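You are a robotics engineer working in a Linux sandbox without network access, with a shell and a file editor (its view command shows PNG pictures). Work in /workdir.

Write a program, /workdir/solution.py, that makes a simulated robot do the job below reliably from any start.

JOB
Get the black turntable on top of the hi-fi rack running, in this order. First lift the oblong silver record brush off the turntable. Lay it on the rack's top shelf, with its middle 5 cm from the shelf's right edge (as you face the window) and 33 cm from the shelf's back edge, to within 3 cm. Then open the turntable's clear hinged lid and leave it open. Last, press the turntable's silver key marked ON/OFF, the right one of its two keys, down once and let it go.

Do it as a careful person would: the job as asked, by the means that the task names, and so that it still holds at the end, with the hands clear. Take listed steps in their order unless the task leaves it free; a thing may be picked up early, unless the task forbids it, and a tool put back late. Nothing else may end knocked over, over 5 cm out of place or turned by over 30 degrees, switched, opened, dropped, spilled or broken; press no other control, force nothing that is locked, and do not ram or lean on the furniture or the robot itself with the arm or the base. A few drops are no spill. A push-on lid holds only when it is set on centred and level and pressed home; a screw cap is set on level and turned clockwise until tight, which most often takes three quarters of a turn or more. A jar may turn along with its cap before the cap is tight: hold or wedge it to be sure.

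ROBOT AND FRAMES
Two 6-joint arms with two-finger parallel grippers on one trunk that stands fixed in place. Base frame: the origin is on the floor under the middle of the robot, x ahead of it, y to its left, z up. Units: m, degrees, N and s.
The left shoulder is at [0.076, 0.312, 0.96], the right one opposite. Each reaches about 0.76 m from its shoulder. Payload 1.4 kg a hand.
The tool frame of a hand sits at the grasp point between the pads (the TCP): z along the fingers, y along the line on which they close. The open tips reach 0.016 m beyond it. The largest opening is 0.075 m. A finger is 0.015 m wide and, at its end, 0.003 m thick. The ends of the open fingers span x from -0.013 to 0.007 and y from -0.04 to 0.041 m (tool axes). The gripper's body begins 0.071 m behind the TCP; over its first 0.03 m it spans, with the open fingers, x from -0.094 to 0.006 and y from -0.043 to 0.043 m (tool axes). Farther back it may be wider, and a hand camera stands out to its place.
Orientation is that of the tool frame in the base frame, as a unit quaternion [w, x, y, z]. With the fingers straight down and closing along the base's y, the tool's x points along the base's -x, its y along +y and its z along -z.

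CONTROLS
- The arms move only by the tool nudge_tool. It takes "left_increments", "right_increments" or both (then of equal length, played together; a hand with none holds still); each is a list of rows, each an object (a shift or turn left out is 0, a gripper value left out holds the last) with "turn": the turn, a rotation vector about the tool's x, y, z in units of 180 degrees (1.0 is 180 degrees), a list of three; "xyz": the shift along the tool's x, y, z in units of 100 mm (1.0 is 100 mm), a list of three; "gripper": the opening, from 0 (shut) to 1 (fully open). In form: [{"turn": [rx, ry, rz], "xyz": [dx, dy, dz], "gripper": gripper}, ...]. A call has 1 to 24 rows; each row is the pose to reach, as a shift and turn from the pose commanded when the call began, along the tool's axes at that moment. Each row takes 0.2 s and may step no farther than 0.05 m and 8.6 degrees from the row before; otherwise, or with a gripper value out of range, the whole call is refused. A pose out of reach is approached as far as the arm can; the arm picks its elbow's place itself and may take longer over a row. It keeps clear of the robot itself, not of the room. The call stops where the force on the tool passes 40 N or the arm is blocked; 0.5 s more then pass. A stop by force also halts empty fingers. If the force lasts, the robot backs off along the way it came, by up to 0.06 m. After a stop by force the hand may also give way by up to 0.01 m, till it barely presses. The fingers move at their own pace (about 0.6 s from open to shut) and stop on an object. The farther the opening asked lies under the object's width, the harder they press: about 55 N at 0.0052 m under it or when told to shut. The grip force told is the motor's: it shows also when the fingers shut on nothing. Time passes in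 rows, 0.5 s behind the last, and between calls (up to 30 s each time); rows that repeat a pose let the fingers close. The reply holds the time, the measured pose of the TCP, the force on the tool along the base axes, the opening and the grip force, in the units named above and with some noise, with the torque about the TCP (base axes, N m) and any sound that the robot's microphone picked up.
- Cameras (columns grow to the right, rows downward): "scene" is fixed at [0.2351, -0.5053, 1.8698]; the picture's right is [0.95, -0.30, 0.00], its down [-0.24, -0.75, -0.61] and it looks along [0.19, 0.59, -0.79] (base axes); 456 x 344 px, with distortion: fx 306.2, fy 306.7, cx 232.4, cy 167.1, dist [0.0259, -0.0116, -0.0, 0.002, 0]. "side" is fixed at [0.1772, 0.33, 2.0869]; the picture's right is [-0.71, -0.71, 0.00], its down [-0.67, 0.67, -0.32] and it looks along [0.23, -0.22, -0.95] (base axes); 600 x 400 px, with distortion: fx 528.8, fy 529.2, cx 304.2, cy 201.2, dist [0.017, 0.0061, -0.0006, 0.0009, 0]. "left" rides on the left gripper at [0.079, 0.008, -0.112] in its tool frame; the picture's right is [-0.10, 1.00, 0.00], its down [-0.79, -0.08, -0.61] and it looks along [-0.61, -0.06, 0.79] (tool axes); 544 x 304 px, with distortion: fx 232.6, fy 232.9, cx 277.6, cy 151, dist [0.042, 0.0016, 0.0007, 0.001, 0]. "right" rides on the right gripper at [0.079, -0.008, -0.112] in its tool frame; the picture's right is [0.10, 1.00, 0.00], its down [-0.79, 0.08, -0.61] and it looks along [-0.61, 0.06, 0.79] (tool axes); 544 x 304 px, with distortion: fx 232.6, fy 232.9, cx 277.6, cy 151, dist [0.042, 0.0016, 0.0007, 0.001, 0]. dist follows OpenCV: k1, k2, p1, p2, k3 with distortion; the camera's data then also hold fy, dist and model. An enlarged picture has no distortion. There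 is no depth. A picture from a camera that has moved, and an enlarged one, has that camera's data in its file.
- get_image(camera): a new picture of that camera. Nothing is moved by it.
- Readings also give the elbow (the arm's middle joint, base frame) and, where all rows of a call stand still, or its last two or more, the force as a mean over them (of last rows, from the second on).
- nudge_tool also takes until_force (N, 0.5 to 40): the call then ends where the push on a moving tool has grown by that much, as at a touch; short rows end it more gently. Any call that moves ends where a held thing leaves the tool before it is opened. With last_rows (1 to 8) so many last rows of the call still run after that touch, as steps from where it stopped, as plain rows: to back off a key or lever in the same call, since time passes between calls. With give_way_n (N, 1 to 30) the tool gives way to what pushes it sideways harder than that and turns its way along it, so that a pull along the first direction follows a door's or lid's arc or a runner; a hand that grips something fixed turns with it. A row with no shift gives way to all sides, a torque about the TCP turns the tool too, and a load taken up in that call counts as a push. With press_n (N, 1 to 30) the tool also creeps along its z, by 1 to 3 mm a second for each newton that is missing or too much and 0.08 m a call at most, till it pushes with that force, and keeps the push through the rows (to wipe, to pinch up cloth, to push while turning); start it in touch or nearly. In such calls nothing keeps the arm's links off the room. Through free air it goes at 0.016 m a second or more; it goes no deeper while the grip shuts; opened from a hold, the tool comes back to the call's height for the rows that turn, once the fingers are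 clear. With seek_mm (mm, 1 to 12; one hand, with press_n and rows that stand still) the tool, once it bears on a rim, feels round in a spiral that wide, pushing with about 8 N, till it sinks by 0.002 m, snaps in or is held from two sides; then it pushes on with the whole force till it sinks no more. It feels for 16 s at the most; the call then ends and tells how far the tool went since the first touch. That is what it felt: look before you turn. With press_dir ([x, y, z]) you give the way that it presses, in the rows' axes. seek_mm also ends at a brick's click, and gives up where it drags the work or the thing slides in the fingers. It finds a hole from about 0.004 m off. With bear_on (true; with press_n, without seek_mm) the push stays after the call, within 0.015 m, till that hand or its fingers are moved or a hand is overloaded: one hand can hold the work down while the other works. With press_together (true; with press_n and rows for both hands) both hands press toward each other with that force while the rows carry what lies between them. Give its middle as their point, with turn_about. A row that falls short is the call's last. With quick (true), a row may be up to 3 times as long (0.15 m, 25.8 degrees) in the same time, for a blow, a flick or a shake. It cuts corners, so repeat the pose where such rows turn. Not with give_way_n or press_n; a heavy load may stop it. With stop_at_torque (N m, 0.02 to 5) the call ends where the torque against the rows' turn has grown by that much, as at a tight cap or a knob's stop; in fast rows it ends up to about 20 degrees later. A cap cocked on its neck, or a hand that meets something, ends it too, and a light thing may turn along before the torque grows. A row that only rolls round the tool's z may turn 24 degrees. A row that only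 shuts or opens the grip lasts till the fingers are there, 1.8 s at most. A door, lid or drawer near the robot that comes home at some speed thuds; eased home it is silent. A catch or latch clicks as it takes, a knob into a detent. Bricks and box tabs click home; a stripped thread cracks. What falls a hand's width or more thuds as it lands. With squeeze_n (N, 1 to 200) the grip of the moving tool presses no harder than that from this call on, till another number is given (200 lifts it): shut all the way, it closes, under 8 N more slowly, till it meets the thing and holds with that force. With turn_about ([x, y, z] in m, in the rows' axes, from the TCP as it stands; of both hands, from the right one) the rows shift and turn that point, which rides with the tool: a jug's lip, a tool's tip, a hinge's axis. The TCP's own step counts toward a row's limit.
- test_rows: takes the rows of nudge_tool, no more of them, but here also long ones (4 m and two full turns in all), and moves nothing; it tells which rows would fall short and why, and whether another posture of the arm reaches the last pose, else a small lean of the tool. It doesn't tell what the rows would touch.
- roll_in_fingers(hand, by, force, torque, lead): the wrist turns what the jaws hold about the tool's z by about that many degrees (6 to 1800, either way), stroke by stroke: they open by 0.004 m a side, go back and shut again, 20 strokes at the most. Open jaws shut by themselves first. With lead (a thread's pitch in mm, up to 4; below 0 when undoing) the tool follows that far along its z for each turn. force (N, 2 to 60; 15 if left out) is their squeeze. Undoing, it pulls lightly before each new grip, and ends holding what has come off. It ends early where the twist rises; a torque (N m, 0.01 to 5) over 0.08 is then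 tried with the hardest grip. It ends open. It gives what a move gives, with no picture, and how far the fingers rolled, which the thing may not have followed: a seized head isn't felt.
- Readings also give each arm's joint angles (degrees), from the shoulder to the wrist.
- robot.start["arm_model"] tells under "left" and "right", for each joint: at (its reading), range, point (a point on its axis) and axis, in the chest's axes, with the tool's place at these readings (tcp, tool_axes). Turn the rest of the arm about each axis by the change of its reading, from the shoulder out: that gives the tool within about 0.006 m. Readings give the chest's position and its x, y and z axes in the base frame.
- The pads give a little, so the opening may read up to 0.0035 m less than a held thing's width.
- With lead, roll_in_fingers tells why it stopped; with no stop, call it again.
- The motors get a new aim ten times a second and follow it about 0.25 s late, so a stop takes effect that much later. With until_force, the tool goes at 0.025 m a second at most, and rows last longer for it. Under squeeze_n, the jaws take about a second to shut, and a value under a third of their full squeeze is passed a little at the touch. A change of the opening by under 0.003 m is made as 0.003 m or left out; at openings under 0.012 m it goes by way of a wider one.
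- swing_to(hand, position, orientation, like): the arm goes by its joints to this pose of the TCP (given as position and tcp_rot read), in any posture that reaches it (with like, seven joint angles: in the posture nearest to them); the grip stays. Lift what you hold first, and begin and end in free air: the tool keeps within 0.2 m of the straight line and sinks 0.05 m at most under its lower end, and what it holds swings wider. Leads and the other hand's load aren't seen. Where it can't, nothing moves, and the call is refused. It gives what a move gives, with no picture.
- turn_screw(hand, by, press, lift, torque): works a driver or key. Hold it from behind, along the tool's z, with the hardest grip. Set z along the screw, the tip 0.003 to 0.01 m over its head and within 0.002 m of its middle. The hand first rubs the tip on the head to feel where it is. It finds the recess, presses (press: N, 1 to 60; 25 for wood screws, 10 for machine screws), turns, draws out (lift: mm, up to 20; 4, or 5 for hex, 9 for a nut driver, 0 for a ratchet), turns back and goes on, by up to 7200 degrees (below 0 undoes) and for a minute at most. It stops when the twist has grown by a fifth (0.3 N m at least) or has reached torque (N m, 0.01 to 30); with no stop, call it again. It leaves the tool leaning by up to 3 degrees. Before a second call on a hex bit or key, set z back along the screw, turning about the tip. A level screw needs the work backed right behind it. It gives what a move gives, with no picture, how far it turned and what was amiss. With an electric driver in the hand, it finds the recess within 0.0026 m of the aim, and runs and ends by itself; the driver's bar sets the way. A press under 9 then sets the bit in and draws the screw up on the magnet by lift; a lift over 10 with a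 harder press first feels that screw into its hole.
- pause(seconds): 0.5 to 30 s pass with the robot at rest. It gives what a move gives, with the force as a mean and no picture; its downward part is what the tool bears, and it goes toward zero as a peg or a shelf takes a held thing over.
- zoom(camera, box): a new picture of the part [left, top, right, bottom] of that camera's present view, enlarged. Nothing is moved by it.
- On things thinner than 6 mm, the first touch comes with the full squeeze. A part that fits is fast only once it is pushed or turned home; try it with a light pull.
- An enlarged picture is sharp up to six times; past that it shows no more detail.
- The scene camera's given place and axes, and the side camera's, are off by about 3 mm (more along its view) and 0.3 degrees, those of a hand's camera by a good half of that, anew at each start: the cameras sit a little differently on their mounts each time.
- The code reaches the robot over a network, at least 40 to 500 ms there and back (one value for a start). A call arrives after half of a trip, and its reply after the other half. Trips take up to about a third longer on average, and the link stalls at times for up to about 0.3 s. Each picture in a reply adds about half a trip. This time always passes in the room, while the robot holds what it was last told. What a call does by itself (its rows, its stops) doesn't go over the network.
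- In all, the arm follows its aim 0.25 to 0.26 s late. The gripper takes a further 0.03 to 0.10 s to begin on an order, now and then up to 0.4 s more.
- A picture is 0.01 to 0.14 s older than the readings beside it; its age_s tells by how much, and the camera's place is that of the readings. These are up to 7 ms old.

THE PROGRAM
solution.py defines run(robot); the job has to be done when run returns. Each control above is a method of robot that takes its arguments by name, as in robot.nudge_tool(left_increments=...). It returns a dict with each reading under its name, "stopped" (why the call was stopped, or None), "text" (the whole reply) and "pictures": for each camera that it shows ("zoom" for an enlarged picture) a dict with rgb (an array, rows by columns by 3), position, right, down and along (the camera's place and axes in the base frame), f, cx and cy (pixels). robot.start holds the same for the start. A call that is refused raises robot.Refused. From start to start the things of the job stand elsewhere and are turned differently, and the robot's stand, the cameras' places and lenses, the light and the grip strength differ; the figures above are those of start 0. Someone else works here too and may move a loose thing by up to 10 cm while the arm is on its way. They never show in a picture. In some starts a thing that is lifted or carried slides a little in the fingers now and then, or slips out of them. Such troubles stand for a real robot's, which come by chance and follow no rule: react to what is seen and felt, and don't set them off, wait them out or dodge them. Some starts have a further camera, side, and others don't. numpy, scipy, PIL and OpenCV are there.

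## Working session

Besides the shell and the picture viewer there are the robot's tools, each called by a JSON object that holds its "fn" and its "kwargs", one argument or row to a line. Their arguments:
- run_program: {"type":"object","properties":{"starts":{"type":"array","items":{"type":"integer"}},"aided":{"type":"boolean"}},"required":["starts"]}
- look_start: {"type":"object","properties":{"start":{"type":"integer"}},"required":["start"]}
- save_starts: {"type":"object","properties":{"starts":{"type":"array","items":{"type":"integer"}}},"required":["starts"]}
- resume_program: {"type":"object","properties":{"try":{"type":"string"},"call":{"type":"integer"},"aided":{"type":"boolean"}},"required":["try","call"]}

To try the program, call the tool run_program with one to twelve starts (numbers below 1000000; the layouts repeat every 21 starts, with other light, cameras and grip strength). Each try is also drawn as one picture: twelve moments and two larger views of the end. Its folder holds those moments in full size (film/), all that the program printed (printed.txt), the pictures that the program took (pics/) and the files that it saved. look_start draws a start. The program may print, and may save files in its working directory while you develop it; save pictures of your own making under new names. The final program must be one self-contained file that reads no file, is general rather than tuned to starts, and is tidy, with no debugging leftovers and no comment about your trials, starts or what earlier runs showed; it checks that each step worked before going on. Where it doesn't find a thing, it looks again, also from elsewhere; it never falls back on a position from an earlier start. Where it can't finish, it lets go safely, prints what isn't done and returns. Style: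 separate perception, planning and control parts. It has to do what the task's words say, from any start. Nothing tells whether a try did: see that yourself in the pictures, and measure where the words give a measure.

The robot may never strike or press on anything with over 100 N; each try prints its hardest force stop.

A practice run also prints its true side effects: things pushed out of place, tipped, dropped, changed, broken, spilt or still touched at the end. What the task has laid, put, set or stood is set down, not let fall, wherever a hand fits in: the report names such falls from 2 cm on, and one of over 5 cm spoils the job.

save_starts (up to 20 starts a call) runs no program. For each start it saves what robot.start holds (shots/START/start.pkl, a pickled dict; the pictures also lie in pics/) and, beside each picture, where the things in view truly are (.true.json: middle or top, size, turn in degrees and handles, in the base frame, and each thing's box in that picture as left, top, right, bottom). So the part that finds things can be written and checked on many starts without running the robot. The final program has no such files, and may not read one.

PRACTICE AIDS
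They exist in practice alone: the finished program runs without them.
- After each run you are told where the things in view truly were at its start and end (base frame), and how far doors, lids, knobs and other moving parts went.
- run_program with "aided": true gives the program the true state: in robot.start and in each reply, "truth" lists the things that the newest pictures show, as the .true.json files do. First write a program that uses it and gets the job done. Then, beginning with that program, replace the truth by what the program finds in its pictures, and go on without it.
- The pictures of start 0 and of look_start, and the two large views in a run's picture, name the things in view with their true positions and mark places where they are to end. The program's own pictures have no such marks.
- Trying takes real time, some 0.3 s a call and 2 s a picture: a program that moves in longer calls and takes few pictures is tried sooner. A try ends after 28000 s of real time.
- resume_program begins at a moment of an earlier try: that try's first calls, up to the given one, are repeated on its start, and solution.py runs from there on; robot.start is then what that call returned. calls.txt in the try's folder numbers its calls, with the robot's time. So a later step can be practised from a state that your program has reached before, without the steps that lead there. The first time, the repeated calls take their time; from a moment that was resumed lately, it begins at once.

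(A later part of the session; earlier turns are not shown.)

```bash
cd /workdir && cat src/1_model.py && cat src/2_perception.py
```

```text
"""Lay the record brush aside, open the turntable's lid and switch the turntable on.

The parts below are: the shapes of the things and of the robot, perception, planning and control.
Places are given in the deck frame, which perception finds anew at each start: its origin lies on
the floor under the spindle, x points to the lid's hinge (the window), y to the left and z up.
Units are metres, degrees and newtons.
"""
import copy
from collections import namedtuple
from itertools import combinations, product

import cv2
import numpy as np
from scipy.ndimage import map_coordinates, uniform_filter1d
from scipy.sparse.csgraph import dijkstra
from scipy.spatial.transform import Rotation

# --------------------------------------------------------------------------------------------------
# Shapes of the things
# --------------------------------------------------------------------------------------------------

SHELF_TOP = 0.886
SHELF_X, SHELF_Y = (-0.305, 0.219), (-0.393, 0.293)
PLINTH_TOP = 0.966
PLINTH_X, PLINTH_Y = (-0.212, 0.186), (-0.290, 0.190)
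LID_TOP, LID_RIM, LID_WALL = 1.044, 0.967, 0.003
LID_X, LID_Y = (-0.205, 0.180), (-0.283, 0.183)
HINGE = np.array([0.182, 0.0, 0.982])
LID_STOP = 75.0
RECORD_TOP, RECORD_RADIUS, LABEL_RADIUS = 0.996, 0.151, 0.050
WEIGHT = np.array([-0.175, 0.132, 0.992])
PLATE_TOP = 0.978
PLATE_X, PLATE_Y = (-0.200, -0.150), (-0.240, -0.120)
START_KEY = np.array([-0.175, -0.215, 0.982])
SPEED_KEY = np.array([-0.175, -0.175, 0.982])
KEY_SIZE = (0.026, 0.030)
BRUSH_LENGTH, BRUSH_WIDTH, BRUSH_HEIGHT, BRISTLES = 0.110, 0.028, 0.036, 0.016
BRUSH_END = (0.0225, 0.026)  # the height and width of its metal end face

GOAL_FROM_BACK, GOAL_FROM_RIGHT, GOAL_TOLERANCE = 0.33, 0.05, 0.03

Place = namedtuple("Place", "x y z yaw")  # the middle of the brush's underside, and its direction


class Unfinished(Exception):
    """The job cannot be carried on."""


def turn(axis, degrees):
    """Rotation matrices about the axis 0, 1 or 2, for any array of angles."""
    angle = np.radians(np.asarray(degrees, float))
    i, j = (axis + 1) % 3, (axis + 2) % 3
    matrix = np.zeros(angle.shape + (3, 3))
    matrix[..., axis, axis] = 1
    matrix[..., i, i] = matrix[..., j, j] = np.cos(angle)
    matrix[..., j, i] = np.sin(angle)
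    matrix[..., i, j] = -np.sin(angle)
    return matrix


def stack(*columns):
    return np.stack(np.broadcast_arrays(*columns), -1).astype(float)


def pose(rotation, position):
    rotation, position = np.asarray(rotation), np.asarray(position)
    matrix = np.zeros(np.broadcast_shapes(rotation.shape[:-2], position.shape[:-1]) + (4, 4))
    matrix[..., :3, :3], matrix[..., :3, 3], matrix[..., 3, 3] = rotation, position, 1
    return matrix


def flat_pose(x, y, z, yaw):
    return pose(turn(2, yaw), stack(x, y, z))


def moved(poses, points):
    """The points (n by 3) as carried by each of the poses."""
    return np.asarray(points) @ np.swapaxes(poses[..., :3, :3], -1, -2) + poses[..., None, :3, 3]


def lid_pose(angle):
    """What opening the lid by this angle does to the points of the shut lid."""
    rotation = turn(1, angle)
    return pose(rotation, HINGE - rotation @ HINGE)


def heading(tool):
    """The yaw of a hand whose fingers close along a level line."""
    return np.degrees(np.arctan2(-tool[0, 1], tool[1, 1]))


def apart(first, second):
    return np.hypot(first.x - second.x, first.y - second.y)


def grid(*values):
    return np.array(list(product(*values)), float)


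def wrapped(degrees, period=360):
    return (degrees + period / 2) % period - period / 2


# --------------------------------------------------------------------------------------------------
# Shape of the robot
# --------------------------------------------------------------------------------------------------

SIDES = ("left", "right")
JOINTS = [0, 1, 3, 4, 5, 6]  # the readings that belong to real joints
STIFFNESS = np.array([80.0, 80, 80, 10, 10, 10])  # N m per radian
WIDEST = 0.075
FINGERTIP = np.array([0.007, 0, 0.016])  # tool frame: the leading corner of the shut fingers
FINGER_BACK = np.array([-0.042, 0, -0.019])  # tool frame: a point on their sloping back


def hand_balls(opening):
    """Balls (x, y, z, radius) that fill the hand, in the tool frame."""
    balls = [(x, y, -0.086, 0.018) for x in (-0.079, -0.044, -0.009) for y in (-0.033, 0, 0.033)]
    balls += [(-0.044, 0, -0.125, 0.035), (-0.044, 0, -0.175, 0.035), (-0.112, 0, -0.166, 0.040),
              (0.086, 0, -0.122, 0.019), (0.040, 0, -0.120, 0.014)]
    finger = [(-0.002, 0.001, 0.008, 0.008), (-0.004, 0.003, -0.010, 0.010), (-0.006, 0.006, -0.032, 0.012),
              (-0.030, 0.005, -0.028, 0.010), (-0.008, 0.012, -0.055, 0.014), (-0.058, 0.012, -0.057, 0.014)]
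    balls += [(x, side * (opening / 2 + y), z, r) for x, y, z, r in finger for side in (-1, 1)]
    return np.array(balls)


class Kinematics:
    """One arm in closed form: a turning base, three parallel joints, a wrist yaw and a roll."""

    def __init__(self, start, side):
        model = start["arm_model"][side]
        points = np.array(model["point"])[JOINTS] + start["chest position"]
        axes = np.array(model["axis"])[JOINTS]
        tcp = np.array(model["tcp"]) + start["chest position"]
        to_upright = np.array([0, 0, 0, 0, 90, 0]) - np.array(model["at"])[JOINTS]
        for i in range(len(JOINTS)):
            rotation = Rotation.from_rotvec(axes[i] * np.radians(to_upright[i])).as_matrix()
            tcp = points[i] + rotation @ (tcp - points[i])
            points[i + 1:] = points[i] + (points[i + 1:] - points[i]) @ rotation.T
            axes[i + 1:] = axes[i + 1:] @ rotation.T
        forearm = points[3] - points[2]
        self.limits = np.array(model["range"])[JOINTS]
        self.sign = np.sign(axes[0, 2])
        self.mount = pose(np.eye(3), [points[0, 0], points[0, 1], points[1, 2]])
        self.shoulder = points[1, 0] - points[0, 0]
        self.links = np.array([points[2, 2] - points[1, 2], np.linalg.norm(forearm), points[4, 2] - points[3, 2]])
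        self.bend = np.degrees(np.arctan2(forearm[0], forearm[2]))
        self.tool = tcp - [points[3, 0], points[3, 1], points[4, 2]]

    def seen_from(self, frame):
        other = copy.copy(self)
        other.mount = np.linalg.inv(frame) @ self.mount
        return other

    def skeleton(self, joints):
        """The places of shoulder, elbow and the two wrist joints, and the pose of the tool."""
        q = np.asarray(joints, float)
        lean = np.cumsum(q[..., 1:4], -1)
        slope = np.radians(lean + [0, self.bend, 0])
        steps = self.links[:, None] * stack(np.sin(slope), 0, np.cos(slope))
        chain = np.cumsum(np.concatenate([0 * steps[..., :1, :], steps], -2), -2) + [self.shoulder, 0, 0]
        plane = self.mount @ flat_pose(0, 0, 0, self.sign * q[..., 0])
        wrist = turn(1, lean[..., 2]) @ turn(0, self.sign * (q[..., 4] - 90)) @ turn(2, self.sign * q[..., 5])
        return moved(plane, chain), plane @ pose(wrist, chain[..., 3, :] + wrist @ self.tool)

    def forward(self, joints):
        return self.skeleton(joints)[1]

    def inverse(self, poses):
        """The joint angles for tool poses, and how many degrees they keep from limits and full stretch."""
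        local = np.linalg.inv(self.mount) @ poses
        wrist = local[..., :3, 3] - local[..., :3, :3] @ self.tool
        bearing = np.degrees(np.arctan2(wrist[..., 1], wrist[..., 0]))
        r = turn(2, -bearing) @ local[..., :3, :3]
        lean = (np.arctan2(r[..., 0, 2], r[..., 2, 2]) + np.pi / 2) % (2 * np.pi) - np.pi / 2
        yaw, roll = np.arcsin(np.clip(-r[..., 1, 2], -1, 1)), np.arctan2(r[..., 1, 0], r[..., 1, 1])
        upper, fore, last = self.links
        out = np.hypot(wrist[..., 0], wrist[..., 1]) - last * np.sin(lean) - self.shoulder
        up = wrist[..., 2] - last * np.cos(lean)
        elbow = np.arccos(np.clip((out ** 2 + up ** 2 - upper ** 2 - fore ** 2) / (2 * upper * fore), -1, 1))
        q2 = np.degrees(np.arctan2(out, up) - np.arctan2(fore * np.sin(elbow), upper + fore * np.cos(elbow)))
        q3 = np.degrees(elbow) - self.bend
        joints = stack(self.sign * bearing, q2, q3, np.degrees(lean) - q2 - q3,
                       90 + self.sign * np.degrees(yaw), self.sign * np.degrees(roll))
        margin = np.minimum(joints - self.limits[:, 0], self.limits[:, 1] - joints).min(-1)
        return joints, np.minimum(margin, (upper + fore - np.hypot(out, up)) * 1000)

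    def limited(self, joints):
        """The nearest joint angles within the limits, with the elbow short of straight."""
        low, high = self.limits.T + [[0.5], [-0.5]]
        low[2] = max(low[2], 8 - self.bend)
        return np.clip(joints, low, high)

    def jacobian(self, joints, point):
        """How a point of the tool moves per radian of each joint (3 by 6)."""
        places = moved(self.forward(joints + np.vstack([np.zeros(6), 0.01 * np.eye(6)])), [point])[:, 0]
        return (places[1:] - places[0]).T / np.radians(0.01)

    def balls(self, joints, opening):
        """Centres and radii of balls that fill the arm and the hand."""
        chain, tool = self.skeleton(joints)
        share = np.linspace(0, 1, 8)[1:, None]
        links = [chain[..., i, None, :] * (1 - share) + chain[..., i + 1, None, :] * share for i in (0, 1)]
        hand = hand_balls(opening)
        centres = np.concatenate(links + [moved(tool, hand[:, :3])], -2)
        return centres, np.r_[np.full(2 * len(share), 0.042), hand[:, 3]]


# --------------------------------------------------------------------------------------------------
# Perception
# --------------------------------------------------------------------------------------------------

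LIGHT, BLUE, YELLOW, WARM = range(4)  # the channels of a view


class View:
    """A picture and its camera, placed in a frame. Pixels that show the robot count as unknown."""

    def __init__(self, picture, frame, robot_balls=((), ())):
        self.picture, self.frame = picture, frame
        self.axes = np.array([picture[name] for name in ("right", "down", "along")]) @ frame[:3, :3]
        self.eye = moved(np.linalg.inv(frame), [picture["position"]])[0]
        self.height, self.width = picture["rgb"].shape[:2]
        smooth = cv2.GaussianBlur(picture["rgb"].astype(np.float32), (0, 0), 0.8)
        red, green, blue = np.log(smooth + 8).transpose(2, 0, 1)
        self.channels = np.array([(red + green + blue) / 3, blue, green - blue, red - blue])
        hidden = np.zeros((self.height, self.width), np.uint8)
        for centre, radius in zip(*robot_balls):
            depth = self.depth(centre)
            if depth > 0.05 and np.abs(self.pixels(centre)).max() < 1e4:
                cv2.circle(hidden, tuple(int(round(c)) for c in self.pixels(centre)),
                           int(picture["f"] * (radius + 0.008) / depth), 1, -1)
        self.channels[:, hidden > 0] = np.nan

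    def depth(self, points):
        return (points - self.eye) @ self.axes[2]

    def pixels(self, points):
        local = (points - self.eye) @ self.axes.T
        x, y = (local[..., i] / np.maximum(local[..., 2], 1e-3) for i in (0, 1))
        if self.picture.get("dist") is not None:
            k1, k2, p1, p2, k3 = self.picture["dist"]
            r2 = np.minimum(x * x + y * y, 2.5)
            gain = 1 + r2 * (k1 + r2 * (k2 + r2 * k3))
            x, y = (x * gain + 2 * p1 * x * y + p2 * (r2 + 2 * x * x),
                    y * gain + p1 * (r2 + 2 * y * y) + 2 * p2 * x * y)
        focal = self.picture["f"]
        return stack(self.picture["cx"] + focal * x, self.picture["cy"] + self.picture.get("fy", focal) * y)

    def sample(self, channel, points):
        """The channel's values where the points show; NaN where they don't."""
        pixels = self.pixels(points)
        return map_coordinates(self.channels[channel], [pixels[..., 1], pixels[..., 0]], order=1, cval=np.nan)

    def step(self, channel, poses, outline, gap):
        """By how much the channel is greater just inside an outline than just outside."""
        points, outward = outline
        return (self.sample(channel, moved(poses, points - gap * outward))
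                - self.sample(channel, moved(poses, points + gap * outward)))

    def ridge(self, poses, outline, gap):
        """By how much a thin line is lighter than its two sides."""
        points, outward = outline
        inner, middle, outer = (self.sample(LIGHT, moved(poses, points + k * gap * outward)) for k in (-1, 0, 1))
        return middle - (inner + outer) / 2

    def zoom_box(self, points):
        """The box round the points, in the picture's proportions and inside it."""
        pixels = self.pixels(np.asarray(points))
        size = np.array([self.width, self.height])
        low, high = np.clip(pixels.min(0), 0, size), np.clip(pixels.max(0), 0, size)
        extent = size * np.clip(((high - low) / size).max(), 1 / 6, 1)
        corner = np.clip((low + high - extent) / 2, 0, size - extent)
        return [int(value) for value in np.r_[corner, corner + extent]]


def vote(differences, scale, weights=None):
    """The mean of differences that are each limited to -1..1; unknown ones abstain."""
    return np.average(np.nan_to_num(differences / (np.abs(differences) + scale)), -1, weights)


def circle(centre, radius, count):
    outward = turn(2, np.arange(count) * 360 / count)[:, :, 0]
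    return centre + radius * outward, outward


def rectangle(xs, ys, z, spacing):
    """Points along a level rectangle's sides, and the outward direction at each."""
    def along(low, high):
        count = max(3, int((high - low) / spacing))
        return low + (high - low) * (np.arange(count) + 0.5) / count

    sides = [(stack(x, along(*ys), z), [sign, 0, 0]) for x, sign in zip(xs, (-1, 1))]
    sides += [(stack(along(*xs), y, z), [0, sign, 0]) for y, sign in zip(ys, (-1, 1))]
    return (np.vstack([points for points, _ in sides]),
            np.vstack([np.tile(outward, (len(points), 1)) for points, outward in sides]).astype(float))


def climb(score, start, steps, rounds=4):
    """Pattern search for the parameters with the best score; the steps are halved each round."""
    best, steps = np.array(start, float), np.array(steps, float)
    moves = grid(*[(0, -1, 1)] * len(best))
    for _ in range(rounds):
        for _ in range(8):
            scores = score(best + moves * steps)
            if scores.argmax() == 0:
                break
            best = best + moves[scores.argmax()] * steps
        steps = steps / 2
    return best, scores.max()


def leaders(score, candidates, count, spacing):
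    """The best candidates whose first two parameters lie well apart."""
    scores = np.concatenate([score(candidates[i:i + 4000]) for i in range(0, len(candidates), 4000)])
    chosen = []
    while len(chosen) < count and np.isfinite(scores).any():
        chosen.append(candidates[scores.argmax()])
        scores[np.linalg.norm(candidates[:, :2] - chosen[-1][:2], axis=1) < spacing] = -np.inf
    return chosen


def deck_score(view, params, gap):
    """How well the label, the key plate, the brass weight and the lid's edges fit at (x, y, yaw)."""
    poses = flat_pose(params[:, 0], params[:, 1], 0, params[:, 2])
    label = view.step(YELLOW, poses, circle([0, 0, RECORD_TOP], LABEL_RADIUS, 32), gap)
    plate = view.step(LIGHT, poses, rectangle(PLATE_X, PLATE_Y, PLATE_TOP, 0.01), gap)
    weight = view.step(YELLOW, poses, circle(WEIGHT, 0.024, 12), 0.013)
    lid = view.ridge(poses, rectangle(LID_X, LID_Y, LID_TOP, 0.015), 1.5 * gap)
    return vote(label, 0.3) + vote(plate, 0.25) + 0.5 * vote(weight, 0.3) + vote(lid, 0.08)


def find_deck(view):
    """Search a view in the base frame for the turntable: its (x, y, yaw) and the score."""
    def label_score(places):
        poses = flat_pose(places[:, 0], places[:, 1], 0, 0)
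        inner = moved(poses, circle([0, 0, RECORD_TOP], 0.7 * LABEL_RADIUS, 12)[0])
        outer = moved(poses, circle([0, 0, RECORD_TOP], 1.5 * LABEL_RADIUS, 12)[0])
        return sum(vote(view.sample(c, inner) - view.sample(c, outer), 0.3) for c in (YELLOW, LIGHT))

    found = []
    for place in leaders(label_score, grid(np.arange(0.1, 1.1, 0.01), np.arange(-0.9, 0.9, 0.01)), 3, 0.1):
        around = grid((-0.006, 0, 0.006), (-0.006, 0, 0.006), np.arange(-120, 120, 1.5)) + np.r_[place, 0]
        rough = around[deck_score(view, around, 0.006).argmax()]
        found.append(refine_deck(view, rough))
    return max(found, key=lambda result: result[1])


def refine_deck(view, rough):
    return climb(lambda params: deck_score(view, params, 0.003), rough, (0.003, 0.003, 1.0))


def behind_turntable(view, points):
    """Whether the turntable hides these points of the shelf."""
    x, y, _ = np.moveaxis(points + (view.eye - points) * (PLINTH_TOP - SHELF_TOP) / (view.eye[2] - SHELF_TOP), -1, 0)
    return (x > PLINTH_X[0]) & (x < PLINTH_X[1] + 0.005) & (y > PLINTH_Y[0] - 0.005) & (y < PLINTH_Y[1] + 0.005)


def shelf_outline():
    """The shelf's two sides, its back and its four rounded corners."""
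    radius = 0.045
    points, outward = rectangle(SHELF_X, SHELF_Y, SHELF_TOP, 0.015)
    low, high = np.array([SHELF_X, SHELF_Y]).T + [[radius], [-radius]]
    straight = ((points[:, :2] > low) & (points[:, :2] < high)).any(1) & (outward[:, 0] >= 0)
    rays = circle(np.zeros(3), 1, 44)[1]
    centres = np.c_[np.where(rays[:, :2] > 0, high, low), np.full(len(rays), SHELF_TOP)]
    return np.vstack([points[straight], centres + radius * rays]), np.vstack([outward[straight], rays])


def find_shelf(views):
    """The x of the shelf's back edge, the y of its right edge and the score: it is grey, the room warm."""
    points, outward = outline = shelf_outline()

    def score(shifts):
        poses, total = flat_pose(shifts[:, 0], shifts[:, 1], 0, 0), 0
        for view in views:
            against_lower_shelves = (outward * (view.eye - points)).sum(-1) > 0.1
            weight = np.where(against_lower_shelves, 0.3, 1) * ~behind_turntable(view, points)
            total = total + (vote(-view.step(WARM, poses, outline, 0.004), 0.15, weight)
                             + vote(np.abs(view.step(LIGHT, poses, outline, 0.004)), 0.3, weight))
        return total / len(views) - 2 * np.linalg.norm(shifts, axis=1)

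    shifts = grid(np.arange(-0.04, 0.041, 0.004), np.arange(-0.04, 0.041, 0.004))
    shift, quality = climb(score, shifts[score(shifts).argmax()], (0.002, 0.002), 2)
    return SHELF_X[1] + shift[0], SHELF_Y[0] + shift[1], quality


def brush_score(view, params, support, gap):
    """How well the outline of the brush's silver body fits at (x, y, yaw), and the share of it in view."""
    poses = flat_pose(params[:, 0], params[:, 1], support, params[:, 2])
    half = np.array([-0.5, 0.5])
    points, outward = rectangle(half * BRUSH_LENGTH, half * BRUSH_WIDTH, BRUSH_HEIGHT, 0.008)
    rim, outward = moved(poses, points), outward @ np.swapaxes(poses[:, :3, :3], 1, 2)
    facing = (outward * (view.eye - rim)).sum(-1) > 0
    foot = rim - facing[..., None] * [0, 0, BRUSH_HEIGHT - BRISTLES]
    top, beside, flank, beyond = (view.sample(BLUE, line + k * gap * outward) for line in (rim, foot) for k in (-1, 1))
    back = view.sample(BLUE, moved(poses, stack(np.linspace(-0.42, 0.42, 8) * BRUSH_LENGTH, 0, BRUSH_HEIGHT)))
    lit = np.sort(np.nan_to_num(back, nan=9.0), -1)[:, 1:2] + 0.2
    top, flank = np.minimum(top, lit), np.minimum(flank, lit)
    fit = (vote(top - beside, 0.2) + vote(flank - beyond, 0.2) + vote(top - beyond, 0.6)) / 3
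    return fit, np.isfinite(top - beyond).mean(-1)


def mimics_plate(view, params, support):
    """Whether a brush at (x, y, yaw) would cover the key plate in this view, lying the same way."""
    plate = np.array([np.mean(PLATE_X), np.mean(PLATE_Y), PLATE_TOP])
    behind = plate + (view.eye - plate) * (support + BRUSH_HEIGHT - PLATE_TOP) / (view.eye[2] - PLATE_TOP)
    return (np.linalg.norm(params[:, :2] - behind[:2], axis=1) < 0.03) & (np.abs(wrapped(params[:, 2] - 90, 180)) < 25)


def find_brush(views, xs, ys, support):
    """The best place for the brush in an area of the lid or the shelf, and its score."""
    def score(params, gap):
        total, seen = 0, 0
        for view in views:
            fit, share = brush_score(view, params, support, gap)
            total, seen = total + fit * np.where(mimics_plate(view, params, support), 0.3, 1), seen + share
        return total / np.maximum(seen, 0.8)

    candidates = grid(np.arange(*xs, 0.008), np.arange(*ys, 0.008), np.arange(-90, 90, 10))
    found = [climb(lambda params: score(params, 0.003), rough, (0.004, 0.004, 4))
             for rough in leaders(lambda params: score(params, 0.006), candidates, 4, 0.02)]
    (x, y, yaw), quality = max(found, key=lambda result: result[1])
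    return Place(x, y, support, wrapped(yaw, 180)), quality


def find_brush_end(view, place):
    """How far off a place a hand's camera sees the brush's near end, and the score: it mirrors the warm room."""
    half = np.array([-0.5, 0.5])
    face = rectangle(half * BRUSH_END[0], half * BRUSH_END[1], 0, 0.003)
    top_edges = grid([-BRUSH_END[0] / 2], half * BRUSH_END[1], np.arange(0.008, 0.06, 0.005))
    top = top_edges, np.sign(top_edges) * [0, 1, 0]
    middle = moved(flat_pose(*place), [[-BRUSH_LENGTH / 2, 0, BRUSH_HEIGHT - BRUSH_END[0] / 2]])[0]

    def score(params, gap):
        poses = pose(turn(2, place.yaw) @ turn(0, params[:, 3]) @ turn(1, 90), middle + params[:, :3])
        warmer, lighter = (view.step(channel, poses, face, gap) for channel in (WARM, LIGHT))
        fit = (vote(warmer, 0.2) + vote(np.abs(lighter), 0.2)) / np.maximum(np.isfinite(warmer).mean(-1), 0.75)
        fit = fit + 0.3 * vote(view.step(BLUE, poses, top, gap + 0.0015), 0.2)
        return fit - ((params / [0.1, 0.15, 0.1, 60]) ** 2).sum(-1)

    candidates = grid(np.linspace(-0.024, 0.024, 7), np.linspace(-0.03, 0.03, 21), np.linspace(-0.024, 0.024, 17), [0])
    found = [climb(lambda params: score(params, 0.0015), rough, (0.004, 0.002, 0.002, 4), 3)
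             for rough in leaders(lambda params: score(params, 0.003), candidates, 3, 0.008)]
    params, quality = max(found, key=lambda result: result[1])
    return params[:3], quality


def brush_slid(before, after, place):
    """Whether the held brush has left its spot in the hand's camera between two views."""
    as_if_unmoved = View({**before.picture, "rgb": after.picture["rgb"]}, before.frame)
    (first, clear), (second, still_clear) = (find_brush_end(view, place) for view in (before, as_if_unmoved))
    return clear > 1.1 and (still_clear < 1.0 or abs(second[2] - first[2]) > 0.009)


def lid_edges():
    """Points on the edges of the shut lid, and the direction of the edge at each."""
    points, outward = rectangle(LID_X, LID_Y, LID_TOP, 0.008)
    free = points[:, 0] < LID_X[1] - 0.06
    points, along = points[free], np.cross([0, 0, 1], outward[free])
    return np.vstack([points, points - [0, 0, LID_TOP - LID_RIM]]), np.vstack([along, along])


def find_lid(views, shut_views):
    """The lid's angle and how clearly it stands out, from what has changed since the lid was shut."""
    angles = np.arange(8, LID_STOP + 4, 0.5)
    points, along = lid_edges()
    poses = lid_pose(angles)
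    edge, along = moved(poses, points), along @ np.swapaxes(poses[:, :3, :3], 1, 2)
    scores, seen = 0, 0
    for view, shut in zip(views, shut_views):
        across = np.cross(along, edge - view.eye)
        across *= 0.003 / np.linalg.norm(across, axis=-1, keepdims=True)
        lines = [edge + k * across for k in (-1, 0, 1)]
        before, on, after = (view.sample(LIGHT, line) - shut.sample(LIGHT, line) for line in lines)
        change = np.nan_to_num([after - before, 2 * on - after - before]).clip(-0.15, 0.15)
        steady = np.abs(uniform_filter1d(change, 7, axis=-1)).sum(0)
        scores, seen = scores + steady.sum(-1), seen + np.isfinite(before + on + after).sum(-1)
    scores = scores / np.maximum(seen, 0.25 * len(points))
    return angles[scores.argmax()], scores.max() / (np.median(scores) + 0.003)


def find_start_key(view):
    """Where a hand's camera sees the ON/OFF key, and the score of the plate with its two keys."""
    half = np.array([-0.5, 0.5])
    plate = rectangle(PLATE_X, PLATE_Y, PLATE_TOP, 0.005)
    keys = [rectangle(x + half * KEY_SIZE[0], y + half * KEY_SIZE[1], z, 0.004) for x, y, z in (START_KEY, SPEED_KEY)]
    keys = tuple(np.vstack(part) for part in zip(*keys))

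    def score(params, gap):
        rotation = turn(2, params[:, 3]) @ turn(1, params[:, 4]) @ turn(0, params[:, 5])
        poses = pose(rotation, START_KEY + params[:, :3] - rotation @ START_KEY)
        doubt = ((params[:, 2:] / [0.05, 60, 40, 40]) ** 2).sum(-1)
        return (vote(view.step(LIGHT, poses, plate, gap), 0.25)
                + vote(np.abs(view.step(LIGHT, poses, keys, 0.7 * gap)), 0.15) - doubt)

    shifts = np.linspace(-0.039, 0.039, 27)
    candidates = grid(shifts, shifts, (-0.008, 0, 0.008), (-8, -4, 0, 4, 8), [0], [0])
    found = []
    for rough in leaders(lambda params: score(params, 0.003), candidates, 3, 0.006):
        closer, _ = climb(lambda params: score(params, 0.002), rough, (0.002, 0.002, 0.002, 2, 3, 3), 2)
        found.append(climb(lambda params: score(params, 0.001), closer, (0.001, 0.001, 0.001, 1, 2, 2), 2))
    params, quality = max(found, key=lambda result: result[1])
    return START_KEY + params[:3], quality


def label_turned(first, second):
    """Whether the print on the record's label has turned between two views; None if it can't be seen."""
    points = np.vstack([circle([0, 0, RECORD_TOP], radius, 180)[0] for radius in np.arange(0.012, 0.038, 0.002)])
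    before, after = first.sample(LIGHT, points), second.sample(LIGHT, points)
    shown = np.isfinite(before + after)
    if shown.mean() < 0.5 or min(before[shown].std(), after[shown].std()) < 0.04:
        return None
    return np.corrcoef(before[shown], after[shown])[0, 1] < 0.7
```

```bash
cd /workdir && cat src/3_planning.py
```

```text
# --------------------------------------------------------------------------------------------------
# Planning (in the deck frame; a route is a list of joint angles)
# --------------------------------------------------------------------------------------------------

HOVER = 0.04
RUB_HEIGHT = 1.005  # where the fingertips bear on the shut lid's front
RUB_ANGLE = 21.0
REST_BEARINGS = np.arange(0, -121, -15)

Grip = namedtuple("Grip", "pitch along height")  # the TCP from the brush's middle toward the wrist, and up
Transfer = namedtuple("Transfer", "side grip take put")
Stroke = namedtuple("Stroke", "side tool_point lid_point yaw pitch first last")


def box(xs, ys, zs, frame=np.eye(4)):
    low, high = np.array([xs, ys, zs]).T
    return np.linalg.inv(frame @ pose(np.eye(3), (low + high) / 2)), (high - low) / 2


def furniture():
    """Boxes round the rack, what stands on it (but for the lid) and the room left to the loudspeakers."""
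    return [box(SHELF_X, SHELF_Y, (0, SHELF_TOP)),
            box(PLINTH_X, PLINTH_Y, (SHELF_TOP, PLINTH_TOP)),
            box((-RECORD_RADIUS, RECORD_RADIUS), (-0.13, RECORD_RADIUS), (PLINTH_TOP, RECORD_TOP)),
            box((-0.14, 0.18), (-0.24, -0.18), (PLINTH_TOP, 1.035)),
            box((-0.20, -0.15), (0.11, SHELF_Y[1]), (SHELF_TOP, 1.006)),
            box((-0.30, 0.30), (-1.20, -0.70), (0, 1.0)),
            box((-0.30, 0.30), (0.55, 1.20), (0, 1.6))]


def lid_boxes(angle):
    """The lid's top, front and sides."""
    frame, height = lid_pose(angle), (LID_RIM, LID_TOP)
    return [box(LID_X, LID_Y, (LID_TOP - LID_WALL, LID_TOP), frame),
            box((LID_X[0], LID_X[0] + LID_WALL), LID_Y, height, frame),
            box(LID_X, (LID_Y[0], LID_Y[0] + LID_WALL), height, frame),
            box(LID_X, (LID_Y[1] - LID_WALL, LID_Y[1]), height, frame)]


def solid_lid(angle):
    return box(LID_X, LID_Y, (LID_RIM, LID_TOP), lid_pose(angle))


def brush_box(place):
    half = np.array([-0.5, 0.5])
    return box(half * BRUSH_LENGTH, half * BRUSH_WIDTH, (0, BRUSH_HEIGHT), flat_pose(*place))


def clearance(kinematics, joints, opening, boxes):
    """The least gap between the arm and the boxes; the fingers' ends may come closer than the rest."""
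    centres, radii = kinematics.balls(joints, opening)
    tcp = kinematics.forward(joints)[..., None, :3, 3]
    radii = radii - 0.015 * (np.linalg.norm(centres - tcp, axis=-1) < 0.06)
    gaps = []
    for into_box, half in boxes:
        beyond = np.abs(centres @ into_box[:3, :3].T + into_box[:3, 3]) - half
        gaps.append((np.linalg.norm(np.maximum(beyond, 0), axis=-1) + np.minimum(beyond.max(-1), 0) - radii).min(-1))
    return np.min(gaps, 0)


def hand_pose(place, yaw, pitch, tool_point=np.zeros(3)):
    """The tool pose that has a point of the tool at a place. Pitch 0 is fingers down, 90 fingers ahead."""
    rotation = turn(2, yaw) @ turn(1, 180 - np.asarray(pitch))
    return pose(rotation, place - rotation @ tool_point)


def reach(kinematics, place, yaw, pitch, most_extra=21):
    """Joints and margin for the TCP at a place, with the fingers raised as little as the wrist needs."""
    extra = np.arange(0, most_extra + 1, 3)
    yaw, pitch = np.asarray(yaw)[..., None], np.asarray(pitch)[..., None]
    joints, margin = kinematics.inverse(hand_pose(np.asarray(place)[..., None, :], yaw, pitch + extra))
    pick = (np.minimum(margin, 5) - 0.1 * extra).argmax(-1)[..., None]
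    return np.take_along_axis(joints, pick[..., None], -2)[..., 0, :], np.take_along_axis(margin, pick, -1)[..., 0]


def comfort(margin, gap):
    """1 for a pose with room to spare, 0 for one that is barely possible."""
    return np.minimum(np.minimum(margin / 5, gap / 0.025), 1)


def folded(bearing):
    """The joint angles of the folded arm, turned outward by a negative bearing."""
    return stack(bearing, -20, 110, 60, 90, 0)


def detours(kinematics, joints):
    """Postures with the hand above and behind its place."""
    tool = kinematics.forward(joints)
    yaw, pitch = heading(tool), np.degrees(np.arccos(-tool[2, 2]))
    shifts = grid((0, -0.05, -0.10, -0.16), [0], (0, 0.05, 0.12, 0.20))[1:]
    options, margin = reach(kinematics, tool[:3, 3] + shifts @ turn(2, yaw).T, yaw, pitch, 60)
    return options[margin > 2]


def plan_route(kinematics, start, goal, opening, boxes):
    """A short and roomy way through free air. A leg is checked only once it lies on the best way so far."""
    rests = folded(REST_BEARINGS)
    raised = rests + [0, -15, -35, 20, 0, 0]
    stops = np.vstack([start, goal, detours(kinematics, start), detours(kinematics, goal), rests, raised])
    length = np.abs(stops[:, None] - stops).max(-1) + 3
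    least = min(0.012, clearance(kinematics, stops[:2], opening, boxes).min() - 0.003)
    cost, checked = length.copy(), np.zeros(length.shape, bool)
    while True:
        to_goal, onward = dijkstra(cost, indices=1, return_predecessors=True)
        if np.isinf(to_goal[0]):
            raise Unfinished("there is no free way for the arm")
        way = [0]
        while way[-1] != 1:
            way.append(onward[way[-1]])
        legs = [(i, j) for i, j in zip(way, way[1:]) if not checked[i, j]]
        if not legs:
            return stops[way[1:]]
        for i, j in legs:
            gaps = clearance(kinematics, np.linspace(stops[i], stops[j], 4 + int(length[i, j] / 2)), opening, boxes)
            tightness = (np.maximum(1 - gaps / 0.05, 0) ** 2).mean() if gaps.min() >= least else np.inf
            cost[[i, j], [j, i]], checked[[i, j], [j, i]] = length[i, j] * (1 + 30 * tightness), True


def plan_rest(kinematics, eyes, boxes, rank=0):
    """A folded posture, turned outward so as to keep clear of the work and of the cameras' sight of it."""
    options = folded(REST_BEARINGS)
    centres, radii = kinematics.balls(options, WIDEST)
    work = np.vstack([grid((LID_X[0], 0), (LID_Y[0], -0.1, 0, LID_Y[1]), [LID_TOP]),
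                      grid((-0.17, -0.11, -0.05), (SHELF_Y[0], PLINTH_Y[0] - 0.02), [SHELF_TOP + BRUSH_HEIGHT])])
    hidden = 0
    for eye in eyes:
        rays = (work - eye) / np.linalg.norm(work - eye, axis=1, keepdims=True)
        miss = np.linalg.norm(np.cross((centres - eye)[:, :, None], rays), axis=-1) - radii[:, None]
        hidden = hidden + (miss.min(1) < 0.02).sum(-1)
    room = np.minimum(clearance(kinematics, options, WIDEST, boxes + [box(SHELF_X, SHELF_Y, (0, 2))]), 0.08)
    order = np.argsort(0.02 * hidden - room + 0.0004 * np.abs(options[:, 0]))
    return options[order[rank]]


def grip_point(place, grip):
    """The TCP for holding a brush at a place."""
    x, y, z, yaw = place
    return stack(x - grip.along * np.cos(np.radians(yaw)), y - grip.along * np.sin(np.radians(yaw)), z + grip.height)


def place_below(tool, grip):
    """Where a held brush comes to stand when it is lowered."""
    yaw = heading(tool)
    x, y, _ = tool[:3, 3] + turn(2, yaw) @ [grip.along, 0, 0]
    over_lid = LID_X[0] < x < LID_X[1] and LID_Y[0] < y < LID_Y[1]
    return Place(x, y, LID_TOP if over_lid else SHELF_TOP, yaw)


def corrected(transfer, offset):
    """The transfer for a hand that is off by what its camera has seen; part of that lasts till it puts down."""
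    take, put = transfer.take, transfer.put
    return transfer._replace(take=Place(*np.add(take, [*offset, 0])),
                             put=put._replace(y=put.y + np.clip(0.6 * offset[1], -0.01, 0.01)))


def opening_at(place):
    """How far the fingers open round the brush: less in the narrow room beside the turntable."""
    return WIDEST if place.z > PLINTH_TOP else 0.052


def rate_places(kinematics, places, grip, height, boxes):
    """How well the hand can hold the brush at each place with each grip, and raise it to a height."""
    opening, place = opening_at(places[0]), Place(*np.array(places).T[:, :, None])
    point = grip_point(place, grip)
    stations = [kinematics.inverse(hand_pose(point, place.yaw, grip.pitch))]
    for share in (0.25, 0.5, 1) if height - places[0].z > 2 * HOVER else (1,):
        joints, margin = reach(kinematics, point + stack(0, 0, share * (height - place.z)), place.yaw, grip.pitch)
        stations.append((joints, margin + 2))
    joints, margin = (np.array(part) for part in zip(*stations))
    gap, possible = np.zeros(margin.shape), margin.min(0) > 0
    gap[:, possible] = clearance(kinematics, joints[:, possible], opening, boxes)
    return comfort(margin, gap).min(0)


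def carry_height(first, second):
    """The height of the brush's underside on its way between two places."""
    beside_turntable = all(place.z < PLINTH_TOP and place.y < PLINTH_Y[0] for place in (first, second))
    return (SHELF_TOP if beside_turntable else LID_TOP) + HOVER


def plan_transfer(arms, brush, goal, lid_angle):
    """The best way to take the brush to the goal, or to a halt on the lid from which it can get there."""
    boxes, height = furniture() + [solid_lid(lid_angle)], carry_height(brush, goal)
    firm = grid(range(15, 68, 4), (0.010, 0.020, 0.032), [0.024])
    shallow = grid(range(50, 71, 2), (0.032, 0.044, 0.052), (0.026, 0.032, 0.038))
    grips = np.vstack([firm, shallow])
    grip = Grip(*grips.T)
    effort = 0.004 * np.abs(grip.pitch - 35) + 5 * grip.along + 12 * (grip.height - 0.024)
    is_firm = np.arange(len(grips)) < len(firm)

    takes = [brush._replace(yaw=brush.yaw + flip + skew) for flip in (0, 180) for skew in range(-32, 33, 8)]
    goals = [goal._replace(yaw=yaw) for yaw in range(0, 26, 5)]
    halts = [Place(x, y, LID_TOP, yaw) for x, y, yaw in grid((-0.13, -0.08), (-0.21, -0.15, -0.09), range(-15, 46, 15))]
    skew = np.abs(wrapped(np.array(takes)[:, 3:] - brush.yaw, 180))
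    take = {side: rate_places(arm, takes, grip, height, boxes) - 0.012 * skew for side, arm in arms.items()}
    end = {side: np.where(is_firm, rate_places(arm, goals, grip, height, boxes), -np.inf)
           - 0.004 * np.abs(np.array(goals)[:, 3:] - 10) for side, arm in arms.items()}

    def best(puts, put):
        options = []
        for side in arms:
            first, second = take[side].max(0), put[side].max(0)
            least = np.minimum(first, second)
            for g in np.flatnonzero(least > 0.05):
                places = takes[take[side][:, g].argmax()], puts[put[side][:, g].argmax()]
                rating = 0.9 * least[g] + 0.05 * (first[g] + second[g]) - effort[g]
                options.append((rating, Transfer(side, Grip(*grips[g]), *places)))
        return max(options, default=(-np.inf, None))

    rating, transfer = best(goals, end)
    if rating < 0.4 and brush.z > PLINTH_TOP:
        halt = {side: rate_places(arm, halts, grip, height, boxes) for side, arm in arms.items()}
        onward = np.max([np.minimum(halt[side], end[side].max(0)).max(1) for side in arms], 0)[:, None]
        effortless = 0.002 * np.abs(wrapped(np.array(halts)[:, 3:] - brush.yaw, 180))
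        relay_rating, relay = best(halts, {side: np.minimum(halt[side], onward) - effortless for side in arms})
        if relay_rating > rating + 0.2:
            transfer = relay
    if transfer is None:
        raise Unfinished("the brush lies out of reach")
    return transfer


def carry_route(kinematics, transfer):
    """From the grip up, across and down to just over the new place."""
    take, put = transfer.take, transfer.put
    put = put._replace(yaw=take.yaw + wrapped(put.yaw - take.yaw))
    height = carry_height(take, put)
    corners = np.array([take._replace(z=take.z + HOVER), take._replace(z=height), put._replace(z=height),
                        put._replace(z=put.z + HOVER)])
    places = [corners[:1]]
    for first, second in zip(corners, corners[1:]):
        count = int(np.ceil(max(np.linalg.norm((second - first)[:3]) / 0.03, abs(second[3] - first[3]) / 10)))
        places.append(np.linspace(first, second, count + 1)[1:])
    places = Place(*np.vstack(places).T)
    return reach(kinematics, grip_point(places, transfer.grip), places.yaw, transfer.grip.pitch, 30)[0]


def stroke_joints(kinematics, stroke, angles, outward=0.0):
    """Joints and margins that keep the tool's point on the lid's point at these angles of the lid."""
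    places = moved(lid_pose(angles), [stroke.lid_point - [outward, 0, 0]])[..., 0, :]
    return kinematics.inverse(hand_pose(places, stroke.yaw, stroke.pitch, stroke.tool_point))


def stroke_angle(kinematics, stroke, joints):
    """The lid's angle if the tool's point is on the lid's point, and how far the two lie apart radially."""
    now = moved(kinematics.forward(joints), [stroke.tool_point])[0] - HINGE
    shut = stroke.lid_point - HINGE
    angle = np.degrees(np.arctan2(now[2], -now[0]) - np.arctan2(shut[2], -shut[0]))
    return angle, np.hypot(now[0], now[2]) - np.hypot(shut[0], shut[2])


def arc_directions(stroke, angle):
    """Unit vectors at the stroke's point of the lid: toward the hinge, and onward along the arc."""
    inward = (HINGE - moved(lid_pose(angle), [stroke.lid_point])[0]) * [1, 0, 1]
    inward /= np.linalg.norm(inward)
    return inward, np.cross(inward, [0, 1, 0])


def straight(kinematics, start, goal):
    """A route along which the tool keeps the goal's orientation and moves in a line."""
    first, last = kinematics.forward(np.array([start, goal]))
    return list(kinematics.inverse(pose(last[:3, :3], np.linspace(first[:3, 3], last[:3, 3], 6)[1:]))[0])


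def withdrawn(kinematics, joints, lid_angle):
    """The nearest pose behind this one in which the hand is out from under the lid."""
    tool = kinematics.forward(joints)
    back = np.arange(0.02, 0.25, 0.01)[:, None] * np.cross([0, 0, 1], tool[:3, 1])
    options, margin = kinematics.inverse(pose(tool[:3, :3], tool[:3, 3] + back))
    rating = np.minimum(clearance(kinematics, options, 0, [solid_lid(lid_angle)]), 0.04)
    return options[np.where(margin > 0.5, rating, -1).argmax()]


def off_middle(stroke):
    return abs(stroke.lid_point[1] - np.mean(LID_Y))


def plan_rub(arms):
    """Level fingertips bear on the shut lid's front and take it up by friction."""
    options = [Stroke(side, FINGERTIP, np.array([LID_X[0], y, RUB_HEIGHT]), 0, 90, 0, RUB_ANGLE)
               for side in arms for y in np.arange(-0.20, 0.13, 0.02)]

    def rate(stroke):
        joints, margin = stroke_joints(arms[stroke.side], stroke, np.linspace(0, stroke.last + 4, 7), 0.025)
        gap = clearance(arms[stroke.side], joints, 0, furniture())
        return comfort(margin, gap).min() - 0.005 * np.abs(joints[:, 4] - 90).max() - off_middle(stroke)

    return max(options, key=rate)


def plan_lift(arms, angle):
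    """From a gap on: the fingers' backs raise the lid's rim, later their tips push its top from inside."""
    hooks = [(FINGER_BACK, np.array([LID_X[0], y, LID_RIM]), 90, 62) for y in np.arange(-0.13, 0.06, 0.03)]
    pushes = [(FINGERTIP, np.array([HINGE[0] - far, y, LID_TOP - LID_WALL]), pitch, LID_STOP - 1)
              for far in (0.18, 0.21, 0.24) for y in (-0.14, -0.08, -0.02, 0.04) for pitch in (95, 115)]
    contacts = hooks + pushes if angle > 50 else hooks
    best_rating, best = -np.inf, None
    for side, yaw, (tool_point, lid_point, pitch, end) in product(arms, (-15, 0, 15, 30), contacts):
        if end < angle + 3:
            continue
        stroke = Stroke(side, tool_point, lid_point, yaw, pitch, angle, end)
        angles = np.r_[angle - 5.0, np.arange(angle, end, 2), end]
        joints, margin = stroke_joints(arms[side], stroke, angles)
        gap = clearance(arms[side], joints, 0, furniture())
        for i in range(0, len(angles), 3):
            top, front, *sides = lid_boxes(max(angles[i], angle))
            walls = sides + [front if tool_point is FINGERTIP else top]
            gap[i] = min(gap[i], clearance(arms[side], joints[i], 0, walls))
        rating = np.minimum.accumulate(comfort(margin, gap))
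        last = angles[rating > 0.3].max(initial=-np.inf)
        if last > angle + 3:
            rating = last + 6 * rating[angles <= last].min() - 0.15 * abs(yaw) - 15 * off_middle(stroke)
            if rating > best_rating:
                best_rating, best = rating, stroke._replace(last=last)
    return best


def plan_press(arms, boxes):
    """The arm, yaw and pitch with which the shut fingers come down on the ON/OFF key."""
    yaw, pitch = grid(range(-40, 71, 10), range(20, 56, 5)).T
    places = START_KEY + stack(0, 0, [[0.0], [0.06]])
    best = {}
    for side, arm in arms.items():
        joints, margin = arm.inverse(hand_pose(places, yaw, pitch, FINGERTIP))
        rating = comfort(margin - [[10], [0]], clearance(arm, joints, 0, boxes) + [[0.01], [0]]).min(0)
        rating = rating - 0.01 * pitch - 0.003 * np.abs(yaw)
        best[side] = rating.max(), yaw[rating.argmax()], pitch[rating.argmax()]
    side = max(best, key=best.get)
    return (side,) + best[side][1:]
```

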